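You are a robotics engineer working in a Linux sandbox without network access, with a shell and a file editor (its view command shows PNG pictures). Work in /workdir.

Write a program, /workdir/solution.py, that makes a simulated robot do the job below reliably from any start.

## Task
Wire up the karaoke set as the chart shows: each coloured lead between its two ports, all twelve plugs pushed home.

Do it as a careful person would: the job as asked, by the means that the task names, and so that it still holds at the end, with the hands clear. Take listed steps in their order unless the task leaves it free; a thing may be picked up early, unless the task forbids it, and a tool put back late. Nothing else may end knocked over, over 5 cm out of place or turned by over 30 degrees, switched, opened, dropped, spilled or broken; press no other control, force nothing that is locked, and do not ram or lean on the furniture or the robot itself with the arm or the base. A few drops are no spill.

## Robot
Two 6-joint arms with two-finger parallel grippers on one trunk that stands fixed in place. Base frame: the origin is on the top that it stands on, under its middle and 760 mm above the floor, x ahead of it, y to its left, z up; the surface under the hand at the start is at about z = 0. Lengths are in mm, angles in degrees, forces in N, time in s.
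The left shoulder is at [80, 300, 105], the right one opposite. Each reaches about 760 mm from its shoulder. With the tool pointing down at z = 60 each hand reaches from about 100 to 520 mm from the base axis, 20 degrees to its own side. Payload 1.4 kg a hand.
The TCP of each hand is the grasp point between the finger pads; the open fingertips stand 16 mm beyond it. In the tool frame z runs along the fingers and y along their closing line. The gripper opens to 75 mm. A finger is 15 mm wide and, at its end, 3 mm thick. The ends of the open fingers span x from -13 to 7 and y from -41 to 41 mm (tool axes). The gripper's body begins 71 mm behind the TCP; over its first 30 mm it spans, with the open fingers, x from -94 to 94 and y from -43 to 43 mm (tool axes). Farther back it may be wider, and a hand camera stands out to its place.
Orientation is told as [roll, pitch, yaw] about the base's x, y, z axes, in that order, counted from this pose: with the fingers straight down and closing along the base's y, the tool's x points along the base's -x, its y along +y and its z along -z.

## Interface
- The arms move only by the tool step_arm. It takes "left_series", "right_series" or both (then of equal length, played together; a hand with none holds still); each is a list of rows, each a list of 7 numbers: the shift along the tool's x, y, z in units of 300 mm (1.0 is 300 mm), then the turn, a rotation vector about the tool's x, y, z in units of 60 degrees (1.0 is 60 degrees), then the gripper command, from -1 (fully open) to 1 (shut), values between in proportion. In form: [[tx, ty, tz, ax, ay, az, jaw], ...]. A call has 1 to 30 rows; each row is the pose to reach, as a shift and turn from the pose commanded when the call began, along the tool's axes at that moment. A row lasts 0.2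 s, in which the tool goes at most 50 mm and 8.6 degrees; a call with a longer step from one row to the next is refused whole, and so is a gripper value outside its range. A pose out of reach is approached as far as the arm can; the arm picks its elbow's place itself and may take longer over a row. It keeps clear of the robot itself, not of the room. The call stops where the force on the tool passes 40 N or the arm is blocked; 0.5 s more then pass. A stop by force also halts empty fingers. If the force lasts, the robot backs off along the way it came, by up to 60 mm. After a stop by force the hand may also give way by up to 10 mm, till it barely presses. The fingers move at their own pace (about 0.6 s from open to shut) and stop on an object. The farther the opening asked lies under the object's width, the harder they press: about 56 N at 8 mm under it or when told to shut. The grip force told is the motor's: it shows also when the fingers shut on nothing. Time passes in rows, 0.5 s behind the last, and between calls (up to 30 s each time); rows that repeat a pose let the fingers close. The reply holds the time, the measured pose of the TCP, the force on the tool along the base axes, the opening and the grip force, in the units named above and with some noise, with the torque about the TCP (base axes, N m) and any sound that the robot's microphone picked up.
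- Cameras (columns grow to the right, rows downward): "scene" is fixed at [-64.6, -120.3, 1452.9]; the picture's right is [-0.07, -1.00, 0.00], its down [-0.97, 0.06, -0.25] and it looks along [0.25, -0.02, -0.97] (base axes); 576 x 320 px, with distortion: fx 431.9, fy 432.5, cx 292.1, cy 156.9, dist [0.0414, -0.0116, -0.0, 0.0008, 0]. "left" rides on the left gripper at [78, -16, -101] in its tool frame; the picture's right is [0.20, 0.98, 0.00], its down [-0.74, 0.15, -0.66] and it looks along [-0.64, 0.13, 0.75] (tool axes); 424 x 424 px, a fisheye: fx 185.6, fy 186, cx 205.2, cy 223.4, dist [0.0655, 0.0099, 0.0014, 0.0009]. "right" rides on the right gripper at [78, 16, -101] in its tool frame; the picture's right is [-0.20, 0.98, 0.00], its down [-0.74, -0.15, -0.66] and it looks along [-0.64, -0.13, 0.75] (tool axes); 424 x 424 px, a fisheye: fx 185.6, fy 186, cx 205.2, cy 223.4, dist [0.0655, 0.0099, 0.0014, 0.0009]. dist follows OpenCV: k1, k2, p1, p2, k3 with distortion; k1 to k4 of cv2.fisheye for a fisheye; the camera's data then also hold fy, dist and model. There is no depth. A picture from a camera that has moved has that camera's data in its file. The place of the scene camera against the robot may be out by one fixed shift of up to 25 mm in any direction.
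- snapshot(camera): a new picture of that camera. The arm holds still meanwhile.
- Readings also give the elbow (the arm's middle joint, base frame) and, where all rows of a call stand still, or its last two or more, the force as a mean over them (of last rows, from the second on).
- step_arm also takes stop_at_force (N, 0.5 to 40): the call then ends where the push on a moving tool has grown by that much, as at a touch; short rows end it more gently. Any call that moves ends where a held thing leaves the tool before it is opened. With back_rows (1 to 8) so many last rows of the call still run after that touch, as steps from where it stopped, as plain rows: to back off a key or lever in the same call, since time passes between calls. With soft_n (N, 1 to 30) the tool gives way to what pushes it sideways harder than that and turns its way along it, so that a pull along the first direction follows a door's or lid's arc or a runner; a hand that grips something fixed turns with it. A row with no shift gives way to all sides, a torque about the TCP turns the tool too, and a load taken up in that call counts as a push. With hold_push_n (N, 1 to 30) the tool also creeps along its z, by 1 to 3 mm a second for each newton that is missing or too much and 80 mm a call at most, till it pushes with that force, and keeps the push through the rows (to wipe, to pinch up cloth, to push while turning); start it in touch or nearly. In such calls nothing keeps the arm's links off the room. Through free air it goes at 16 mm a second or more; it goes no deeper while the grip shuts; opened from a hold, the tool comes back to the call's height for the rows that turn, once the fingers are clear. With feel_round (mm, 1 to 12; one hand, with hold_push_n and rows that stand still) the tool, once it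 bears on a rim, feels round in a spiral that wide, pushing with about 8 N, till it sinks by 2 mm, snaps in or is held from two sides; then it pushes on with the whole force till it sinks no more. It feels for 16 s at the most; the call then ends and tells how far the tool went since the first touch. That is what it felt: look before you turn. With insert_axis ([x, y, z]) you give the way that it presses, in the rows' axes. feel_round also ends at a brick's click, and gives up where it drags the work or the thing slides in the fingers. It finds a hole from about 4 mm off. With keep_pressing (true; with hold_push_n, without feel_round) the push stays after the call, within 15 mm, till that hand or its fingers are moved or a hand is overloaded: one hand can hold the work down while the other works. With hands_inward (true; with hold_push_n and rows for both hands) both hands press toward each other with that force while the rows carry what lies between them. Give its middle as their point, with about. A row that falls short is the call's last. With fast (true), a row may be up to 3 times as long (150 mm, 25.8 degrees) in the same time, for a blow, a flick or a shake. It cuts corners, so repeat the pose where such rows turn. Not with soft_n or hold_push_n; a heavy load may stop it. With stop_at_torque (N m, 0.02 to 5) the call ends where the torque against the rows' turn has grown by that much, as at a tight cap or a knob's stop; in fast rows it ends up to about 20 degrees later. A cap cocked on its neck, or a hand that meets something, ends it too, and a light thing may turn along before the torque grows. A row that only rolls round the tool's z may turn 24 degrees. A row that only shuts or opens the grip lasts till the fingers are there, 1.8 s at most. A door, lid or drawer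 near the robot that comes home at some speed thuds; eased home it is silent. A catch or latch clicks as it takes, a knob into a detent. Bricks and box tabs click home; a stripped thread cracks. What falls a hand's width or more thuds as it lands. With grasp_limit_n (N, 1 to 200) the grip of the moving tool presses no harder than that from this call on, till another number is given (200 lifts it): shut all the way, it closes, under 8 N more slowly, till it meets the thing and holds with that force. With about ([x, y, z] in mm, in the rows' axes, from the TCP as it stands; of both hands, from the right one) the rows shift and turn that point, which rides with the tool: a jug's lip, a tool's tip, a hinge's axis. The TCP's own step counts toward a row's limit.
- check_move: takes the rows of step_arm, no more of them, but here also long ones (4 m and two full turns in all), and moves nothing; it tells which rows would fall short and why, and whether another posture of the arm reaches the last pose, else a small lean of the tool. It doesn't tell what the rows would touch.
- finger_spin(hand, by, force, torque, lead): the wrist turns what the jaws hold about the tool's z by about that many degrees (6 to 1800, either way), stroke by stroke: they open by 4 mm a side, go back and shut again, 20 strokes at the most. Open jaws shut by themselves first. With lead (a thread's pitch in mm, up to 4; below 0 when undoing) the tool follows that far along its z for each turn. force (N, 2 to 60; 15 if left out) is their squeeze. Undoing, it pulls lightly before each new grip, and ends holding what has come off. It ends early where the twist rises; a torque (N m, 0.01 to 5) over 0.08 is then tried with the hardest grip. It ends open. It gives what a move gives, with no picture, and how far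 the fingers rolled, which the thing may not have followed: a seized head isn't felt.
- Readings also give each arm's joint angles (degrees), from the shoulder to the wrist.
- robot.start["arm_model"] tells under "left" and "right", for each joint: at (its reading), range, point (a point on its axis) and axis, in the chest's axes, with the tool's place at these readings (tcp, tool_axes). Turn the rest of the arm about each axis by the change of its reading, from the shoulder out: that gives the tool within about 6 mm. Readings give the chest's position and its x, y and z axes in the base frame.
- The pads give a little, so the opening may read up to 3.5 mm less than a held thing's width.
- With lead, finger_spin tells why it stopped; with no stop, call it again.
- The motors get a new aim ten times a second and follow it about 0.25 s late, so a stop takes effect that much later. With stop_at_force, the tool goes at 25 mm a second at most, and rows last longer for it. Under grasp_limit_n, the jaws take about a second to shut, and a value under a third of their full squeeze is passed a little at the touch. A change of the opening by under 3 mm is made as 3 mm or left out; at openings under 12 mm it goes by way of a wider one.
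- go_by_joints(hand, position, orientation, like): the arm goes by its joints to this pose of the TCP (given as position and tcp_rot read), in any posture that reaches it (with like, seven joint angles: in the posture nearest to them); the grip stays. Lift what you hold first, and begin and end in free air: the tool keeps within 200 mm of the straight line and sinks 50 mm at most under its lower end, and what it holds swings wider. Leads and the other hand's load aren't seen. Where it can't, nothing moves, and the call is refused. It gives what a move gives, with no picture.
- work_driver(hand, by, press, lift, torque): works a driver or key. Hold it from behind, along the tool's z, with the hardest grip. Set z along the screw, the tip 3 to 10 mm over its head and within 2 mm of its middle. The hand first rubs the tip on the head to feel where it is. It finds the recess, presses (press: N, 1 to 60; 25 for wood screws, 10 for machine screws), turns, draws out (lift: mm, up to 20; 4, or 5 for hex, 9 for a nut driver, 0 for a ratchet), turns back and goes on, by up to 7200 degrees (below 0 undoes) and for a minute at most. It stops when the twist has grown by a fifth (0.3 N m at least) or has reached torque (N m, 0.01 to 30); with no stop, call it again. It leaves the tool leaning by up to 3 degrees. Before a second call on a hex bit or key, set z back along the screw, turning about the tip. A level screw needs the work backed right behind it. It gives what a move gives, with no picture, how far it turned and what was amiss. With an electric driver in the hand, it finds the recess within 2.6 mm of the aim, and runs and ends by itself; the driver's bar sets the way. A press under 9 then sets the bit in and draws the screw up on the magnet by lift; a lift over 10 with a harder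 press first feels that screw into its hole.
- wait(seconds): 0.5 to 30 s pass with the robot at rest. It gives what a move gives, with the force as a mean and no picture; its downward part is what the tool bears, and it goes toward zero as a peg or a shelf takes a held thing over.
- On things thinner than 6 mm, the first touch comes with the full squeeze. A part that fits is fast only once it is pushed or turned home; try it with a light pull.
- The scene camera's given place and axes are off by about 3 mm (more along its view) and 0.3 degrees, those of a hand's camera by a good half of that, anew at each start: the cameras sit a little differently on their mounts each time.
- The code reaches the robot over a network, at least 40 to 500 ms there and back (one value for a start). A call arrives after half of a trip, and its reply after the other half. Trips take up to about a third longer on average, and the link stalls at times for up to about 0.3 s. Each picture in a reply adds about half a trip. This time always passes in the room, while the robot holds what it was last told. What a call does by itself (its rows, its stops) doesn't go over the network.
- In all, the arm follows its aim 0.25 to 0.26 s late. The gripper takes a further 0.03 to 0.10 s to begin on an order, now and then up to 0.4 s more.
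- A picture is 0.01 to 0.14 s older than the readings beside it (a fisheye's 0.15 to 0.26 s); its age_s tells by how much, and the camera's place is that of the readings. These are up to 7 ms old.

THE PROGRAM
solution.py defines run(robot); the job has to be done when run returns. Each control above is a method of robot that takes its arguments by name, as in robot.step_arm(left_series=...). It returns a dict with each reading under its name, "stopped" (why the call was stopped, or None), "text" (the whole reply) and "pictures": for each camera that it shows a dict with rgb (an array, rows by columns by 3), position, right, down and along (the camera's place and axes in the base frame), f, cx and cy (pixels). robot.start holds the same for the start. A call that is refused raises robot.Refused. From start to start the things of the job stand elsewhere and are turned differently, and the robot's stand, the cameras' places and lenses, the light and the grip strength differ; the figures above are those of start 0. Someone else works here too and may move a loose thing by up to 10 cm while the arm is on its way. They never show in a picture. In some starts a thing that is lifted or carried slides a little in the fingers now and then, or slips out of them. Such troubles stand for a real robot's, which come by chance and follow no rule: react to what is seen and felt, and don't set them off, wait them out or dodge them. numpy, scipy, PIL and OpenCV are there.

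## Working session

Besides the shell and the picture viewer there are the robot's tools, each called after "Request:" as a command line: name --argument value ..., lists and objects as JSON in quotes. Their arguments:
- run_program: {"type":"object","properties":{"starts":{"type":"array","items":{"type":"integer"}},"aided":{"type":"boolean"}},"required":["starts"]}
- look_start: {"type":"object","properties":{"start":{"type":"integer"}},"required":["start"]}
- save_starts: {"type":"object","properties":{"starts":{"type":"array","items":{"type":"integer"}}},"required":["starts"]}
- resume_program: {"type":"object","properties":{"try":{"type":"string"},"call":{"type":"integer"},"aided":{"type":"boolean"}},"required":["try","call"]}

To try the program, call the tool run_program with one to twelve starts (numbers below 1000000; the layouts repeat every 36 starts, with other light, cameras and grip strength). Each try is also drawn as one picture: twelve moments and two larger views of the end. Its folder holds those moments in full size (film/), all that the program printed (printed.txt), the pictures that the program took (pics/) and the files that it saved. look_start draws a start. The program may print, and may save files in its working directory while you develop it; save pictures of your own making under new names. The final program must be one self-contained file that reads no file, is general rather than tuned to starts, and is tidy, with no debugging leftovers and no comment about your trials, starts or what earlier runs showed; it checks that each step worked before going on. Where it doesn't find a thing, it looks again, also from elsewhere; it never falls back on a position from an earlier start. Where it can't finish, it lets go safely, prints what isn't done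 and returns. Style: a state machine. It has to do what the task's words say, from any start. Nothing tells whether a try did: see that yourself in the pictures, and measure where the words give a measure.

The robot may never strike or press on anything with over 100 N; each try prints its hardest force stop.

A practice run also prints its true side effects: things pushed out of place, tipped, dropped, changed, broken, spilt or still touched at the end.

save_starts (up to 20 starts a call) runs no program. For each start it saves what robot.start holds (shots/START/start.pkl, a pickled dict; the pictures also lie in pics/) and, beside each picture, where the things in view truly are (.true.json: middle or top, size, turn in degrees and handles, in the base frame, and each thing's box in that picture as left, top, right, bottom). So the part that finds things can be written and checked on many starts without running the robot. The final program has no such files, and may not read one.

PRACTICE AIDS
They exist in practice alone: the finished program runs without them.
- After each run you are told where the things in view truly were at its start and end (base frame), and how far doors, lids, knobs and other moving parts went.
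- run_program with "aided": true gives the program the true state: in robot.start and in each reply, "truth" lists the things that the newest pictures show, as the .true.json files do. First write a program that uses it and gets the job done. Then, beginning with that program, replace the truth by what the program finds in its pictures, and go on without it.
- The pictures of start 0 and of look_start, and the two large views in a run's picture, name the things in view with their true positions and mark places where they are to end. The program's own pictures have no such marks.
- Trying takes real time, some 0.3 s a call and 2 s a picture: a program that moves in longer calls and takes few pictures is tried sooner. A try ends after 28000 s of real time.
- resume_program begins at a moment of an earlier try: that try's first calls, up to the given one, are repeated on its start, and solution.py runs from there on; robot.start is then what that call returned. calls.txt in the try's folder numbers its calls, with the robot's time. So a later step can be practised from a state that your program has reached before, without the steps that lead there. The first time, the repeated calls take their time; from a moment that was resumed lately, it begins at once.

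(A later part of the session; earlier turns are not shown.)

```bash
cd /workdir && cat src/70_job.py | head -420
```

```text
# ---------------------------------------------------------------- the job

# Each lead's port on the mixer, then its other box and its port there.
CHART = {"blue": ("OUT L", "LEFT", "IN"), "yellow": ("MIC 1", "MICS", "A"), "green": ("MIC 2", "MICS", "B"),
         "purple": ("MUSIC L", "MUSIC", "L"), "red": ("MUSIC R", "MUSIC", "R"), "orange": ("OUT R", "RIGHT", "IN")}
PLUGGING_TILTS = (46, 42, 39)  # how far the hand leans back over the cord
PLUGGING_ROLLS = (0, 14, -14, 28, -28)  # how far it leans aside, to keep clear of the next box
SHIFTING_GRASPS = [(tilt, behind) for behind in (0, 7, 13, -7) for tilt in (20, 0, 10, 33, 46, -15, -30)]
PLUGGING_GRASP = 8.0  # how far behind the middle of its body a plug is held to be plugged in
TWIST = 15.0  # how far a plug is turned to and fro while it is pushed
LEAST_PUSH, FIRST_PUSH, MOST_PUSH = 4.0, 6.0, 10.0  # a box slides under 6 to 15 N
MOST_MISS = 9.0  # how far off its port a pin that sits in the hole can seem to be
OPEN = 25.0  # an opening that passes over a plug's body
HOVER, STANDOFF = 45.0, 14.0
TOUCH = 5.0  # how far under the table top the fingertips aim, so as to rest on it
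SEARCH = [(0, 0), (0, 0), (0, 1.6), (0, -1.6), (1.4, 0), (-1.4, 0), (0, 3.2), (0, -3.2)]  # aside and up from a port
MOST_SHIFT, MOST_SWING = 40.0, 23.0  # how far a box may be pushed and turned to make room
HOME_GAP = 4.0  # the widest gap that a picture may show at a plug that is home
MOST_TURNS, MOST_NUDGES = 10, 12


class Socket:
    """A port and how far its plug has got. The gap is that between panel and plug, None while the port is empty."""

    def __init__(self, colour, box, label):
        self.colour, self.box, self.label = colour, box, label
        self.gap, self.home, self.checked = None, False, False
        self.turns = self.troubles = self.misses = 0
        self.spots = []  # where its plug has been laid on the way

    def __str__(self):
        return f"the {self.colour} plug for {self.box.name} {self.label}"

    @property
    def port(self):
        return self.box.port(self.label)

    @property
    def way(self):
        return heading(self.box.yaw)

    @property
    def left(self):
        return heading(self.box.yaw + 90)

    def plug_at(self, gap):
        return Plug(self.colour, [*(self.port - (gap + BODY_LENGTH / 2) * self.way), 0, self.box.yaw])

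    def measure(self, view):
        """Reads the gap off a picture that the box was tracked in. Tells whether the picture settles it."""
        trials = [self.plug_at(gap) for gap in np.arange(0, self.plug_at(0).pin + 1, 2)]
        plug = max(trials, key=lambda trial: trial.likeness(view))
        if trials[0].sample(view, view.hidden, [-30, -16, 0, 16], [0]).any():
            return False
        if plug.likeness(view) < 0.25:
            self.gap, self.home = None, False
            return True
        ridge = [plug.middle + plug.radius * UP + aside * self.left for aside in (-1.5, 0, 1.5)]
        front, sharpness = plug.colour_end(view, ridge, self.way, np.arange(6, 26, 0.25))
        if sharpness < 0.08:
            return False
        gap = (self.port - plug.middle) @ self.way - front
        self.home &= gap < HOME_GAP
        self.gap = 0.0 if self.home else max(gap, 0.0)
        return True


class Wiring:
    """The state machine. Each state is a method that returns the next one."""

    def __init__(self, robot):
        self.robot, self.arms = robot, [Arm(robot, "left"), Arm(robot, "right")]
        self.boxes, self.first_seen, self.sockets, self.loose = {}, {}, [], []
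        self.surveys = self.searches = self.nudges = 0
        self.most_push = dict.fromkeys(PANELS, MOST_PUSH)  # lowered for a box once it has slid
        self.arm = self.socket = self.plug = self.held = None  # what is in work
        self.in_the_way, self.spot = False, None  # whether the plug has to lie elsewhere first, and where
        self.tilt = self.roll = self.behind = 0  # how it is held
        self.touch = 0.0  # how deep behind the panel its tip seemed to be when it was set on

    def run(self):
        state = self.survey
        while state:
            try:
                state = state()
            except (Trouble, self.robot.Refused) as trouble:
                print(f"While at '{state.__name__}': {trouble}")
                state = {self.recover: self.finish, self.finish: None}.get(state, self.recover)

    # ---- states that look and decide

    def survey(self):
        """Looks along the row with both hands, finds the boxes and the plugs and calibrates the arms."""
        self.surveys += 1
        views, sightings = [], []

        def look_from(arm, y):
            yaw = (0, 15, -15)[self.surveys % 3 - 1]
            for x, z, tilt in ((290, 200, 44), (280, 140, 18))[:1 if y < 0 else 2]:
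                arm.move((np.array([x, y * arm.outward, z]), tool_axes(tilt, yaw)))
                views.append(arm.look())
                sightings.extend((views[-1], box) for box in find_boxes(views[-1], list(PANELS)))

        for arm in self.arms:
            arm.move(self.parking(arm))
            arm.grip(OPEN)
        for arm in self.arms:
            for y in (300, 130, -20):
                look_from(arm, y)
            arm.move(self.parking(arm))
        middles = [box.pose[1] for _, box in sightings if box.name == "MIXER"]
        for arm, y in product(self.arms, (450, 600)):
            if not middles or y < np.median(middles) * arm.outward + 500:
                look_from(arm, y)
        missing = set(PANELS) - {box.name for _, box in sightings}
        if missing:
            print("Not found:", ", ".join(sorted(missing)))
            return self.survey if self.surveys < 3 else self.finish
        self.boxes = calibrate(self.arms, sightings)
        self.first_seen = {name: Block.of_box(box) for name, box in self.boxes.items()}
        self.sockets = [Socket(colour, self.boxes[name], label) for colour, (on_mixer, other, on_other) in CHART.items()
                        for name, label in (("MIXER", on_mixer), (other, on_other))]
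        for view in views:
            view.shift(*view.arm.chain.forward(view.joints)[:2])
            self.note_plugs(view)
        return self.choose

    def choose(self):
        """Picks the next plug. Those for the mixer lie closest together and have to cross, so they come first."""
        self.spot = None
        waiting = [socket for socket in self.sockets if not socket.home and socket.turns < MOST_TURNS]
        started = [socket for socket in waiting if socket.gap is not None]
        pairs = {socket: plug for socket, plug in self.pairs().items() if socket in waiting}
        if started:
            return self.take_on(started[0], None, self.verify)
        if len(pairs) == len(waiting):
            self.searches = 0
        elif self.searches < (2 if pairs else 5):
            return self.search
        if not pairs:
            unchecked = [socket for socket in self.sockets if socket.home and not socket.checked]
            return self.take_on(unchecked[0], None, self.verify) if unchecked else self.finish
        for socket in pairs:
            if self.nudges < MOST_NUDGES and self.stroke_for(socket.box) and not self.stances_at(socket, [4]):
                self.socket = socket
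                self.use(self.arm_for(socket))
                return self.make_room
        buried = {socket: [other for other in pairs if other is not socket and len(other.spots) < 2
                           and is_swept(pairs[other], plug, socket.plug_at(0))] for socket, plug in pairs.items()}

        def rank(socket):
            off_centre = abs(socket.port[1] - self.boxes["MIXER"].pose[1])
            outer = socket.box.name != "MIXER"
            return socket.troubles, outer, len(buried[socket]), off_centre if outer else -off_centre

        socket = min(pairs, key=rank)
        self.in_the_way = bool(buried[socket])
        socket = (buried[socket] or [socket])[0]
        return self.take_on(socket, pairs[socket], self.locate)

    def search(self):
        """Looks over the table in front of the row until every loose plug is known."""
        self.searches += 1
        pairs = self.pairs()
        ports = [socket.port[1] for socket in self.sockets if socket.gap is None and socket not in pairs]
        places = np.linspace(self.boxes["RIGHT"].pose[1] - 120, self.boxes["LEFT"].pose[1] + 120, 7 + self.searches)
        for y in sorted(places, key=lambda y: abs(y - ports[0])):
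            if len(self.loose) < sum(socket.gap is None for socket in self.sockets):
                self.use(self.arms[int(y < 0)])
                self.look_down_on(np.array([280 + 55 * (self.searches % 2), y, 0]))
        return self.choose

    def make_room(self):
        """Turns a box that stands half behind its neighbour, by pushing one end of its front, until the hand fits."""
        arm, socket, box = self.arm, self.socket, self.socket.box
        self.nudges += 1
        self.look_at_port()
        stroke = self.stroke_for(box)
        if not stroke or self.nudges > MOST_NUDGES or self.stances_at(socket, [7]):
            return self.choose
        blocker = min(self.others(box), key=lambda other: Block.of_box(other).distance(socket.plug_at(30).middle[None]))
        side = math.copysign(1, (blocker.pose[:3] - box.pose[:3]) @ socket.left)
        axes = tool_axes(52, side * max(side * box.yaw, 5))
        course, fingertips = heading(box.yaw - 20 * side), axes @ [-1, 0, 18]

        def place(beyond):
            return box.place([side * (box.panel.half_width - 14), 8]) + beyond * course

        arm.grip(0)
        self.travel((place(-20) - fingertips + 15 * UP, axes))
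        self.track_box(arm.look())
        arm.move((place(-3) - fingertips, axes), exact=True)
        force, correction = 3.0, np.zeros(3)
        for share in (0.2, 0.3, 0.4, 0.5, 0.6, 0.7, 0.8, 0.9, 1, 1):
            goal = place(share * stroke)
            arm.press([(goal + correction - fingertips, axes)], force * socket.way, goal, wiggle=True)
            lack = goal - fingertips - arm.position
            force = np.clip(force + 0.15 * lack @ socket.way, 0, 14)
            correction += 0.5 * (lack - (lack @ socket.way) * socket.way)
        arm.move((place(-20) - fingertips, axes), (place(-20) - fingertips + 15 * UP, axes))
        box.pose += [*(0.7 * stroke * heading(box.yaw - 45 * side)), 0, 0, side * stroke / 2.7]
        return self.make_room

    def locate(self):
        """Finds the plug anew from above and settles how to hold it: to plug it in, or first to lay it elsewhere."""
        view = self.look_down_on(self.plug.middle)
        expected, self.plug = self.plug, self.pairs().get(self.socket)
        if self.plug is expected and not (expected.track(view, 8) and expected.likeness(view) > 0.4):
            self.loose.remove(expected)
            return self.choose
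        if self.plug is None or np.linalg.norm(self.plug.middle - expected.middle) > 60:
            return self.choose
        self.behind = PLUGGING_GRASP
        for self.tilt, self.roll in [] if self.in_the_way else self.stances_at(self.socket).items():
            if self.can_grasp(self.plug, self.tilt, self.behind):
                return self.pick
        self.spot, self.tilt, self.behind = self.plan_shift(view)
        self.socket.spots.append(self.spot.middle)
        return self.pick

    def verify(self):
        """Looks at a port from above to see how far its plug is in, and at the plugs beside it."""
        socket = self.socket
        socket.checked = True
        for aside in (0, 35, -35):
            view = self.look_at_port(aside)
            if socket.measure(view):
                break
        for other in self.sockets:
            if other.home and not other.checked and other.box is socket.box and np.linalg.norm(other.port - socket.port) < 70:
                other.checked = other.measure(view)
        if socket.gap is None:
            raise Trouble(f"{socket} is not in its port")
        return self.choose if socket.home or socket.turns >= MOST_TURNS else self.regrip

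    # ---- states that handle a plug

    def pick(self):
        arm, plug = self.arm, self.plug

        def pose(height):
            return raised(grasp_pose(plug, self.tilt, self.behind), height)

        self.travel(pose(HOVER))
        view = arm.look()
        if not plug.track(view, 8) and plug.likeness(view) < 0.4:
            raise Trouble(f"{self.socket} is no longer where it was")
        arm.move(pose(15), exact=True)
        plug.track(arm.look(), 4)
        arm.move(pose(-TOUCH), pace=4)
        self.loose.remove(plug)
        self.take_hold(plug)
        arm.move(pose(12))
        return self.lay_down if self.spot else self.carry

    def lay_down(self):
        """Lays the held plug on the table, at the spot chosen for it or else where it came from."""
        spot = self.spot or self.plug
        pose = grasp_pose(spot, self.tilt, self.behind)
        self.travel(raised(pose, HOVER))
        self.arm.move(raised(pose, -TOUCH / 2), pace=7)
        self.let_go()
        self.loose.append(spot)
        return self.choose

    def carry(self):
        """Brings the plug before its port, making sure on the way that the box still stands there."""
        (x, y, _), axes = self.plugging_pose(STANDOFF + 45)
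        viewpoints = [(np.array([max(x, LANE - 5), y + aside, 130]), axes) for aside in (0, 50, -50)]
        if np.linalg.norm(self.socket.port - self.plug.middle) < 200 and abs(self.plug.yaw - self.socket.box.yaw) < 35:
            viewpoints.insert(0, raised((self.arm.position, self.arm.axes), 30))
        self.find_box(viewpoints)
        self.check_hold()
        self.travel(raised(self.plugging_pose(STANDOFF), 20))
        self.sight()
        return self.enter

    def enter(self):
        """Lines the pin up with the port by sight and sets it on with a light push."""
        arm, socket = self.arm, self.socket
        aside, up = SEARCH[socket.misses % len(SEARCH)]
        offset = aside * socket.left + up * UP
        for gap in (6, 3, 3):
            arm.move(self.plugging_pose(gap, offset), exact=True)
            self.sight()
            if gap < 6 and np.linalg.norm(self.miss() + offset) < 1.5:
                break
        arm.move(self.plugging_pose(-2.5, offset), pace=8, exact=True)
        for force in (2, 3.5):
            self.sight()
            self.touch = max(self.depth(), 1)
            arm.press([self.plugging_pose(-self.touch, offset)], force * socket.way, self.tip(), wiggle=True)
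        return self.push

    def regrip(self):
        """Takes hold again of a plug that is only part of the way in."""
        arm, socket = self.arm, self.socket
        socket.turns += 1
        self.tilt, self.roll = next(iter(self.stances_at(socket).items()), (PLUGGING_TILTS[0], 0))

        def pose(height):
            plug = socket.plug_at(socket.gap)
            return raised(rolled(grasp_pose(plug, self.tilt, PLUGGING_GRASP), plug, self.roll), height)

        self.travel(pose(32), exact=True)
        for height in (16, 1):
            self.track_box(arm.look())
            arm.move(pose(height), exact=True)
        self.take_hold(socket.plug_at(socket.gap))
        self.sight()
        return self.push

    def push(self):
        """Pushes the plug home while twisting it to and fro, which takes less force than would slide the box."""
        arm, socket, way = self.arm, self.socket, self.socket.way
        regripped, snaps, name = socket.gap is not None, arm.snaps, socket.box.name
        line, depths, force = self.tip(), [self.depth()], FIRST_PUSH
        first_stand = stand = socket.port @ way
        while len(depths) < 20 and stand < first_stand + 12 and depths[-1] < self.held.pin + 6:
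            force = min(force, self.most_push[name])
            self.twist(line + ((self.tip() - line) @ way + 1) * way, force)
            if arm.snaps > snaps:
                self.twist(self.tip() + way, min(force, FIRST_PUSH))
                socket.gap, socket.home = 0.0, True
                break
            self.check_hold()
            self.track_box(arm.look())
            depths.append(self.depth())
            if socket.port @ way > stand + 4:
                stand, self.most_push[name] = socket.port @ way, max(force - 1, LEAST_PUSH)
            if np.linalg.norm(self.miss()) > MOST_MISS:
                return self.back_off
            if socket.gap is None and depths[-1] < self.touch + 5:
                if len(depths) > 3:
                    break
                continue
            socket.gap = max(self.held.pin - depths[-1], 0)
            if force == self.most_push[name] and len(depths) > 4 and depths[-1] < depths[-4] + 1:
                socket.home = regripped and socket.gap < 1
                break
            force += depths[-1] < depths[-2] + 1.2
        if socket.gap is None:
            return self.back_off
        self.let_go()
        return self.verify

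    def back_off(self):
        """Takes a pin that seems to have missed its hole back for another try."""
        self.socket.misses += 1
        if self.socket.misses % 4 == 0:
            raise Trouble(f"{self.socket} did not find its hole")
        if not self.draw_back():
            return self.push
        self.held.sightings = 0
        self.sight()
        return self.enter

    def recover(self):
        """Frees the hand after a step that failed, laying down what it holds."""
        arm, socket = self.arm, self.socket
        if socket is None:
            return self.survey if self.surveys < 3 else self.finish
        socket.troubles += 1
        if self.held and socket.gap is None and arm.opening > self.held.radius:
            try:
                if np.linalg.norm(self.miss()) > 15 or self.depth() < -STANDOFF / 2 or self.draw_back():
                    return self.lay_down()
            except Trouble as trouble:
                print(f"While laying a plug down: {trouble}")
        self.let_go()
        return self.choose

    def finish(self):
        for socket in self.sockets:
            if not socket.home:
                print(f"Not done: {socket} is {'not plugged in' if socket.gap is None else 'not pushed home'}.")
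        if not self.sockets:
            print("Not done: no lead is plugged in.")
        if self.arm:
            self.let_go()
            self.travel(self.parking(self.arm))

    # ---- what is where

    def note_plugs(self, view):
        """Brings the list of loose plugs up to date with a picture."""
        found = find_plugs(view)
        loose = []
        for colour in COLOURS:
            seated = [socket.plug_at(socket.gap).middle - view.eye for socket in self.sockets
                      if socket.colour == colour and socket.gap is not None]
            new = [plug for plug in found if plug.colour == colour and all(
                np.linalg.norm(np.cross(unit(plug.middle - view.eye), sight)) > 15 for sight in seated)]
            old = [plug for plug in self.loose if plug.colour == colour and not self.is_gone(plug, view)
                   and all(np.linalg.norm(plug.middle - other.middle) > 20 for other in new)]
            old.sort(key=lambda plug: -np.linalg.norm(plug.middle - view.eye))
            loose += (new + old)[:2 - len(seated)]
        self.loose = loose

    @staticmethod
    def is_gone(plug, view):
        near = np.linalg.norm(plug.middle - view.eye) < 300
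        return near and not plug.sample(view, view.hidden, [-30, 0, 30], [0]).any() and not np.any(
            plug.sample(view, view.colour, [-8, 0, 8], [-6, 0, 6]) == plug.label)

    def note_box(self, box, view, least_shift=0.0):
        """Looks for a box in a picture, at its old place first, and notes where it stands. Tells whether it shows."""
        seen = fit_box(Box(box.name, box.pose, box.yaw), view, self.others(box))
        if seen is None or (np.linalg.norm(seen.pose[:2] - box.pose[:2]) > 10 and max(seen.share, seen.title_likeness(view)) < 0.75):
            seen = next(iter(find_boxes(view, [box.name])), None)
        if seen is None or np.linalg.norm(seen.pose[:2] - box.pose[:2]) > 130:
            return False
        if np.linalg.norm(seen.pose[:2] - box.pose[:2]) >= least_shift:
            vars(box).update(vars(seen))
        return True

    def track_box(self, view):
        """Follows the box in work from close by. Tells whether it shows."""
        box = self.socket.box
        if box.track(view, 4, self.others(box)):
```

```bash
cd /workdir && sed -n 420,640p src/70_job.py; cat src/60_room.py
```

```text
        if box.track(view, 4, self.others(box)):
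            return True
        box.covariance = box.covariance + np.diag([3.0, 3, 3, 1, 1, 4]) ** 2
        return any(box.track(view, reach, self.others(box)) for reach in (4, 16))

    def others(self, box):
        return [other for other in self.boxes.values() if other is not box]

    def pairs(self):
        """The loose plug for each empty socket, matched from left to right."""
        pairs = {}
        for colour in COLOURS:
            plugs = sorted((plug for plug in self.loose if plug.colour == colour), key=lambda plug: plug.middle[1])
            empty = sorted((socket for socket in self.sockets if socket.colour == colour and socket.gap is None),
                           key=lambda socket: socket.port[1])
            if len(plugs) < len(empty):
                empty = [min(empty, key=lambda socket: np.linalg.norm(socket.port - plug.middle)) for plug in plugs]
            pairs.update(zip(empty, plugs))
        return pairs

    def blocks(self, socket):
        """What a hand has to keep clear of while it works for a socket."""
        return [Block.of_box(box) for box in self.boxes.values()] + [
            Block.of_plug(other.plug_at(other.gap)) for other in self.sockets if other.gap is not None and other is not socket]

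    # ---- planning

    def take_on(self, socket, plug, state):
        self.socket, self.plug = socket, plug
        socket.turns += 1
        self.use(self.arm_for(socket, plug))
        return state

    def arm_for(self, socket, plug=None):
        y = (socket.port - 300 * socket.way)[1] + (plug.middle[1] if plug else 0)
        return self.arms[int(y < 0)]

    def stroke_for(self, box):
        """How far one end of a box may be pushed next, so that it stays near where it stood; 0 if not at all."""
        first, now = self.first_seen[box.name], Block.of_box(box)
        stroke = min(24, 1.6 * (MOST_SHIFT - np.linalg.norm(now.middle - first.middle)),
                     2.6 * (MOST_SWING - np.linalg.norm(turn_of(now.axes @ first.axes.T))))
        return stroke if stroke > 6 else 0

    def room_at(self, socket, tilt, roll):
        """How near the hand comes to anything while it plugs a socket."""
        def poses(gaps, twists):
            return [rolled(grasp_pose(plug, tilt, PLUGGING_GRASP), plug, roll + twist)
                    for plug, twist in product(map(socket.plug_at, gaps), twists)]

        arm, plug, blocks = self.arm_for(socket), socket.plug_at(0), self.blocks(socket) + [TABLE]
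        return min(clearance(hand_shape(arm, OPEN), poses([0, plug.pin + STANDOFF], [0]), blocks),
                   clearance(hand_shape(arm, 2 * plug.radius), poses([0, plug.pin - 5], [-TWIST, TWIST]), blocks))

    def stances_at(self, socket, margins=(4, 0, -4)):
        """For each tilt at which the hand fits before a port, the least roll that this takes, by the first margin that leaves any."""
        stances = {}
        for margin in margins:
            for roll, tilt in product(PLUGGING_ROLLS, PLUGGING_TILTS):
                if tilt not in stances and self.room_at(socket, tilt, roll) > margin:
                    stances[tilt] = roll
            if stances:
                break
        return stances

    def can_grasp(self, plug, tilt, behind):
        pose = grasp_pose(plug, tilt, behind)
        poses = [raised(pose, height) for height in (HOVER, HOVER / 2, 0)]
        return clearance(hand_shape(self.arm, OPEN), poses, self.blocks(self.socket)) > 4 and self.arm.can_take(*poses)

    def plan_shift(self, view):
        """A bare spot for the plug, clear of the other cords' way, from which it can be plugged in, and a grasp to move it by."""
        plug, socket, blocks = self.plug, self.socket, self.blocks(self.socket)
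        others = {other: loose for other, loose in self.pairs().items() if other is not socket}
        mate = next(other for other in self.sockets if other.colour == socket.colour and other is not socket)
        far_end = others[mate].middle if mate in others else mate.port
        leash = max(np.linalg.norm(far_end - end) for end in (plug.middle, socket.port)) + 30

        def cost(spot):
            buried = sum(is_swept(spot, loose, other.plug_at(0), margin=36) + is_swept(loose, plug, spot)
                         for other, loose in others.items())
            tried = sum(np.linalg.norm(spot.middle - before) < 40 for before in socket.spots)
            return (np.linalg.norm(spot.middle - plug.middle) + 1.1 * np.linalg.norm(spot.middle - socket.port)
                    + 200 * buried + 120 * tried + 2500 * clutter(view, spot, (-40, 40), 24))

        spots = [Plug(plug.colour, [x, plug.middle[1] + dy, plug.radius, 0, 0])
                 for x, dy in product(range(250, 391, 15), range(-180, 181, 12))]
        spots = [spot for spot in spots if np.linalg.norm(spot.middle - far_end) < leash
                 and min(block.distance(np.array([spot.middle, spot.tip])) for block in blocks) > 22]
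        grasps = list(islice((grasp for grasp in SHIFTING_GRASPS if self.can_grasp(plug, *grasp)), 3))
        for spot in sorted(spots, key=cost)[:120] if grasps else []:
            sprung = (Plug(plug.colour, [*spot.middle, 0, yaw]) for yaw in (0, 25, -25))
            if all(self.can_grasp(lying, PLUGGING_TILTS[0], PLUGGING_GRASP + 8) for lying in sprung):
                for grasp in grasps:
                    if self.can_grasp(spot, *grasp):
                        return spot, *grasp
        raise Trouble(f"no way to lay {socket} elsewhere")

    def plugging_pose(self, gap, offset=0.0):
        """The tool's pose that holds the pin's tip so far before the port."""
        return self.held.tool_pose(self.socket.port + offset - gap * self.socket.way, self.socket.way, self.roll)

    @staticmethod
    def parking(arm):
        return np.array([290, 300 * arm.outward, 200]), tool_axes(44, 0)

    # ---- moving and sensing

    def use(self, arm):
        if self.arm not in (None, arm):
            self.travel(self.parking(self.arm))
        self.arm = arm

    def travel(self, *goals, exact=False):
        """Takes the working hand to the first of some poses that it can reach, clear of the boxes and the trunk."""
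        arm, blocks = self.arm, self.blocks(self.socket)
        shape = hand_shape(arm, arm.opening, self.held)
        for allowed, goal in product((0, -4), goals):
            for way in routes((arm.position, arm.axes), goal):
                if route_margin(shape, way, blocks) >= allowed and arm.can_follow(*way[1:]):
                    return arm.move(*way[1:], exact=exact)
        raise Trouble(f"no clear way for the {arm.side} hand to {np.round(goals[0][0])}")

    def look_down_on(self, place):
        self.travel(*[(np.array([np.clip(place[0] - 5, 270, 330), place[1], z]), tool_axes(tilt, 0))
                      for z, tilt in ((135, 10), (120, 22), (115, 34))])
        view = self.arm.look()
        for box in self.boxes.values():
            if box.is_in_plain_view(view):
                self.note_box(box, view, least_shift=10)
        self.note_plugs(view)
        return view

    def look_at_port(self, aside=0):
        socket = self.socket
        self.arm.grip(OPEN)
        x, y, _ = socket.port - 60 * socket.way + aside * socket.left
        return self.find_box([(np.array([max(x - back, 285), y + further, 115]), tool_axes(tilt, socket.box.yaw))
                              for back, further, tilt in ((0, 0, 25), (0, 60, 25), (0, -60, 25), (60, 0, 36))])

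    def find_box(self, viewpoints):
        """Looks from one pose after another until the box in work shows. Returns that picture."""
        for tried in range(len(viewpoints)):
            self.travel(*viewpoints[tried:])
            view = self.arm.look()
            if self.note_box(self.socket.box, view):
                return view
        raise Trouble(f"{self.socket.box.name} is not in sight")

    def take_hold(self, plug):
        self.arm.grip(0)
        self.held = HeldPlug(plug, self.arm.position, self.arm.axes, self.arm.grip_middle)
        for socket in self.sockets:
            socket.checked = False
        self.check_hold()

    def twist(self, tip, force):
        """Turns the held plug to and fro about its axis, its tip at a place and under a push."""
        way = self.socket.way
        self.arm.press([self.held.tool_pose(tip, way, self.roll + TWIST * swing) for swing in (0, 1, -1, 1, -1, 1, -1, 0)],
                       force * way, tip)

    def draw_back(self):
        """Draws the pin gently away from the panel. Tells whether it came; if not, it sits in its hole."""
        socket = self.socket
        line = self.tip() - self.depth() * socket.way
        for _ in range(2):
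            self.twist(line - STANDOFF * socket.way, 0)
            self.track_box(self.arm.look())
            if self.depth() < -STANDOFF / 2:
                socket.gap = None
                return True
        socket.gap = np.clip(self.held.pin - self.depth(), 0, self.held.pin)
        return False

    def let_go(self):
        arm = self.arm
        if self.held:
            arm.move((arm.position, arm.axes))
        arm.grip(OPEN)
        self.held = None
        if arm.position[2] < 60:
            arm.move(raised((arm.position, arm.axes), 62 - arm.position[2]))

    def check_hold(self):
        if abs(self.arm.opening - (2 * self.held.radius - 1.3)) > 1.8:
            raise Trouble(f"the fingers do not hold {self.socket} by its body")

    def tip(self):
        return self.held.in_room(self.held.tip, self.arm.position, self.arm.axes)

    def depth(self):
        """How far behind the panel the pin's tip is."""
        return (self.tip() - self.socket.port) @ self.socket.way

    def miss(self):
        """The way along the panel from the pin's tip to the port."""
        return self.socket.port - self.tip() + self.depth() * self.socket.way

    def sight(self):
        """Takes a picture of the port and the held plug, and corrects the places of both.

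        Other cords may cover the plug. Its last known place will do if it was seen lately or has been picked up anew."""
        self.check_hold()
        for reach in (4, 6):
            view = self.arm.look()
            box_shows = self.track_box(view)
            if self.held.track(view, reach) and box_shows:
                self.arm.grip_middle = self.held.pose[1]
                return
        if not box_shows or not (self.held.sightings or self.socket.troubles):
            raise Trouble(f"{self.socket} and its port are not both in sight")


def run(robot):
    Wiring(robot).run()
# ---------------------------------------------------------------- keeping clear

TRAVEL_HEIGHTS = (65, 100, 135, 175, 215)
TRAVEL_MARGIN = 12.0
LANE = 300.0  # an x at which a hand can pass between the robot's trunk and the boxes


def cuboid(low, high):
    """Points on the faces of a cuboid."""
    grid = np.array(list(product(*[np.linspace(a, b, math.ceil((b - a) / 14) + 1) for a, b in zip(low, high)])))
    return grid[np.any((grid == low) | (grid == high), axis=1)]


FINGER = np.unique(np.vstack([between(part, 3) for part in FINGER_PARTS]), axis=0)
HAND_BODY = np.vstack([cuboid((-94, -43, -100), (2, 43, -56)), cuboid((-74, -35, -135), (-14, 35, -100)),
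                       cuboid((-122, -35, -270), (-10, 35, -135))])
CAMERA_BODY = cuboid((-17, -17, -17), (17, 17, 17)) @ turn([0, -40, 0]).T + [78, 0, -101]


def hand_shape(arm, opening, held=None):
    """Points on a hand and on the plug that it holds, in the tool's frame."""
    finger = FINGER + [0, opening / 2, 0]
    parts = [finger, finger * [1, -1, 1], HAND_BODY, CAMERA_BODY - [0, 16 * arm.outward, 0]]
    if held:
        parts.append(np.linspace(held.middle, held.tip, 6) @ HAND_FRAME)
    return np.vstack(parts)


class Block:
    """An upright cuboid that the hands keep clear of."""

    def __init__(self, middle, yaw, size):
        self.middle, self.axes, self.half = middle, turn([0, 0, yaw]), np.array(size) / 2

    @classmethod
    def of_box(cls, box):
        panel = box.panel
        middle = box.pose[:3] * [1, 1, 0] + heading(box.yaw) * panel.depth / 2
        return cls(middle, box.yaw, [panel.depth, 2 * panel.half_width, 2 * (PORT_HEIGHT + panel.top)])

    @classmethod
    def of_plug(cls, plug):
        middle = plug.middle - plug.axis * BOOT_LENGTH / 2
        return cls(middle, plug.yaw, [BODY_LENGTH + BOOT_LENGTH, 2 * plug.radius, 2 * plug.radius])

    def distance(self, points):
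        outside = np.abs((points - self.middle) @ self.axes) - self.half
        return np.min(np.linalg.norm(np.maximum(outside, 0), axis=1) + np.minimum(outside.max(axis=1), 0))


TABLE = Block(np.zeros(3), 0, [3000, 3000, 10])  # with the cords that lie on it


def clearance(shape, poses, blocks):
    """How near a shape comes to any block in any of the poses."""
    return min([block.distance(position + shape @ axes.T) for position, axes in poses for block in blocks
                if np.linalg.norm(block.middle - position) < np.linalg.norm(block.half) + 200], default=100.0)


def routes(start, goal):
    """Ways between two poses, the shortest first: up, across and down, by way of the lane or not."""
    def turning_point(pose, height, by_lane):
        position, axes = pose
        ahead = unit(np.cross(axes[:, 1], UP))
        back = (position[0] - LANE) * ahead[0] if by_lane else 0
        return position - back * ahead + max(height - position[2], 0) * UP, axes

    def length(route):
        return np.linalg.norm(np.diff([position for position, _ in route], axis=0), axis=1).sum()

    ways = [[start, turning_point(start, height, first), turning_point(goal, height, second), goal]
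            for height, first, second in product(TRAVEL_HEIGHTS, (False, True), (False, True))]
    return [way for _, way in sorted({round(length(way), 3): way for way in ways}.items())]


def route_margin(shape, route, blocks):
    """By how much a route keeps clearer of the blocks than it has to. Near its ends it may come as close as they are."""
    ends = [(pose[0], clearance(shape, [pose], blocks)) for pose in (route[0], route[-1])]
    margin = math.inf
    for (here, axes), (there, turned) in zip(route, route[1:]):
        swing = turn_of(turned @ axes.T)
        for share in np.linspace(0, 1, 2 + int(np.linalg.norm(there - here) / 15 + np.linalg.norm(swing) / 6)):
            position = here + share * (there - here)
            needed = min([TRAVEL_MARGIN] + [room - 2 + 0.03 * np.linalg.norm(position - end) for end, room in ends])
            margin = min(margin, clearance(shape, [(position, turn(share * swing) @ axes)], blocks) - needed)
            if margin < -TRAVEL_MARGIN:
                return margin
    return margin


def grasp_pose(plug, tilt, behind):
    """The tool's pose with the fingertips level with the plug's underside, so far behind the middle of its body."""
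    axes = tool_axes(tilt, plug.yaw)
    pad = axes @ [-2, 0, 11] * [1, 1, 0]
    lowest = np.min(FINGER[FINGER[:, 1] == 0] @ axes[2])
    return plug.middle - behind * heading(plug.yaw) - pad - (plug.radius + lowest) * UP, axes


def raised(pose, height):
    """A pose shifted upward, or the way that is upward to the hand if that is rolled."""
    position, axes = pose
    return position + height * unit(UP - axes[2, 1] * axes[:, 1]), axes


def rolled(pose, plug, roll):
    """A pose turned about a plug's axis."""
    swing = turn(roll * plug.axis)
    return plug.middle + swing @ (pose[0] - plug.middle), swing @ pose[1]


def cord_line(plug, length):
    """Where a plug and the first stretch of its cord lie, seen from above."""
    return [plug.middle[:2], (plug.middle - length * heading(plug.yaw))[:2]]


def is_swept(other, plug, target, margin=24):
    """Tells whether the cord would be drawn over another plug, or close beside it, if plug were taken to target."""
    def distance(corners):
        hull = cv2.convexHull(np.float32(corners))
        return min(-cv2.pointPolygonTest(hull, tuple(map(float, point)), True) for point in cord_line(other, 25))

    present = cord_line(plug, 120)
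    return distance(present + cord_line(target, 90)) < min(margin, distance(present) - 4)


def clutter(view, plug, along, across):
    """The share of the table round a plug that other leads cover or that a picture does not show."""
    grid = np.array(list(product(np.arange(*along, 2.0), np.arange(-across, across + 1, 2.0), [2.0])))
    pixels = view.project(plug.middle * [1, 1, 0] + grid @ turn([0, 0, plug.yaw]).T)[None]
    colours = view.sample(view.colour, pixels)
    return np.mean((view.sample(view.hidden, pixels) > 0) + (colours > 0) * np.where(colours == plug.label, 0.3, 1))
```

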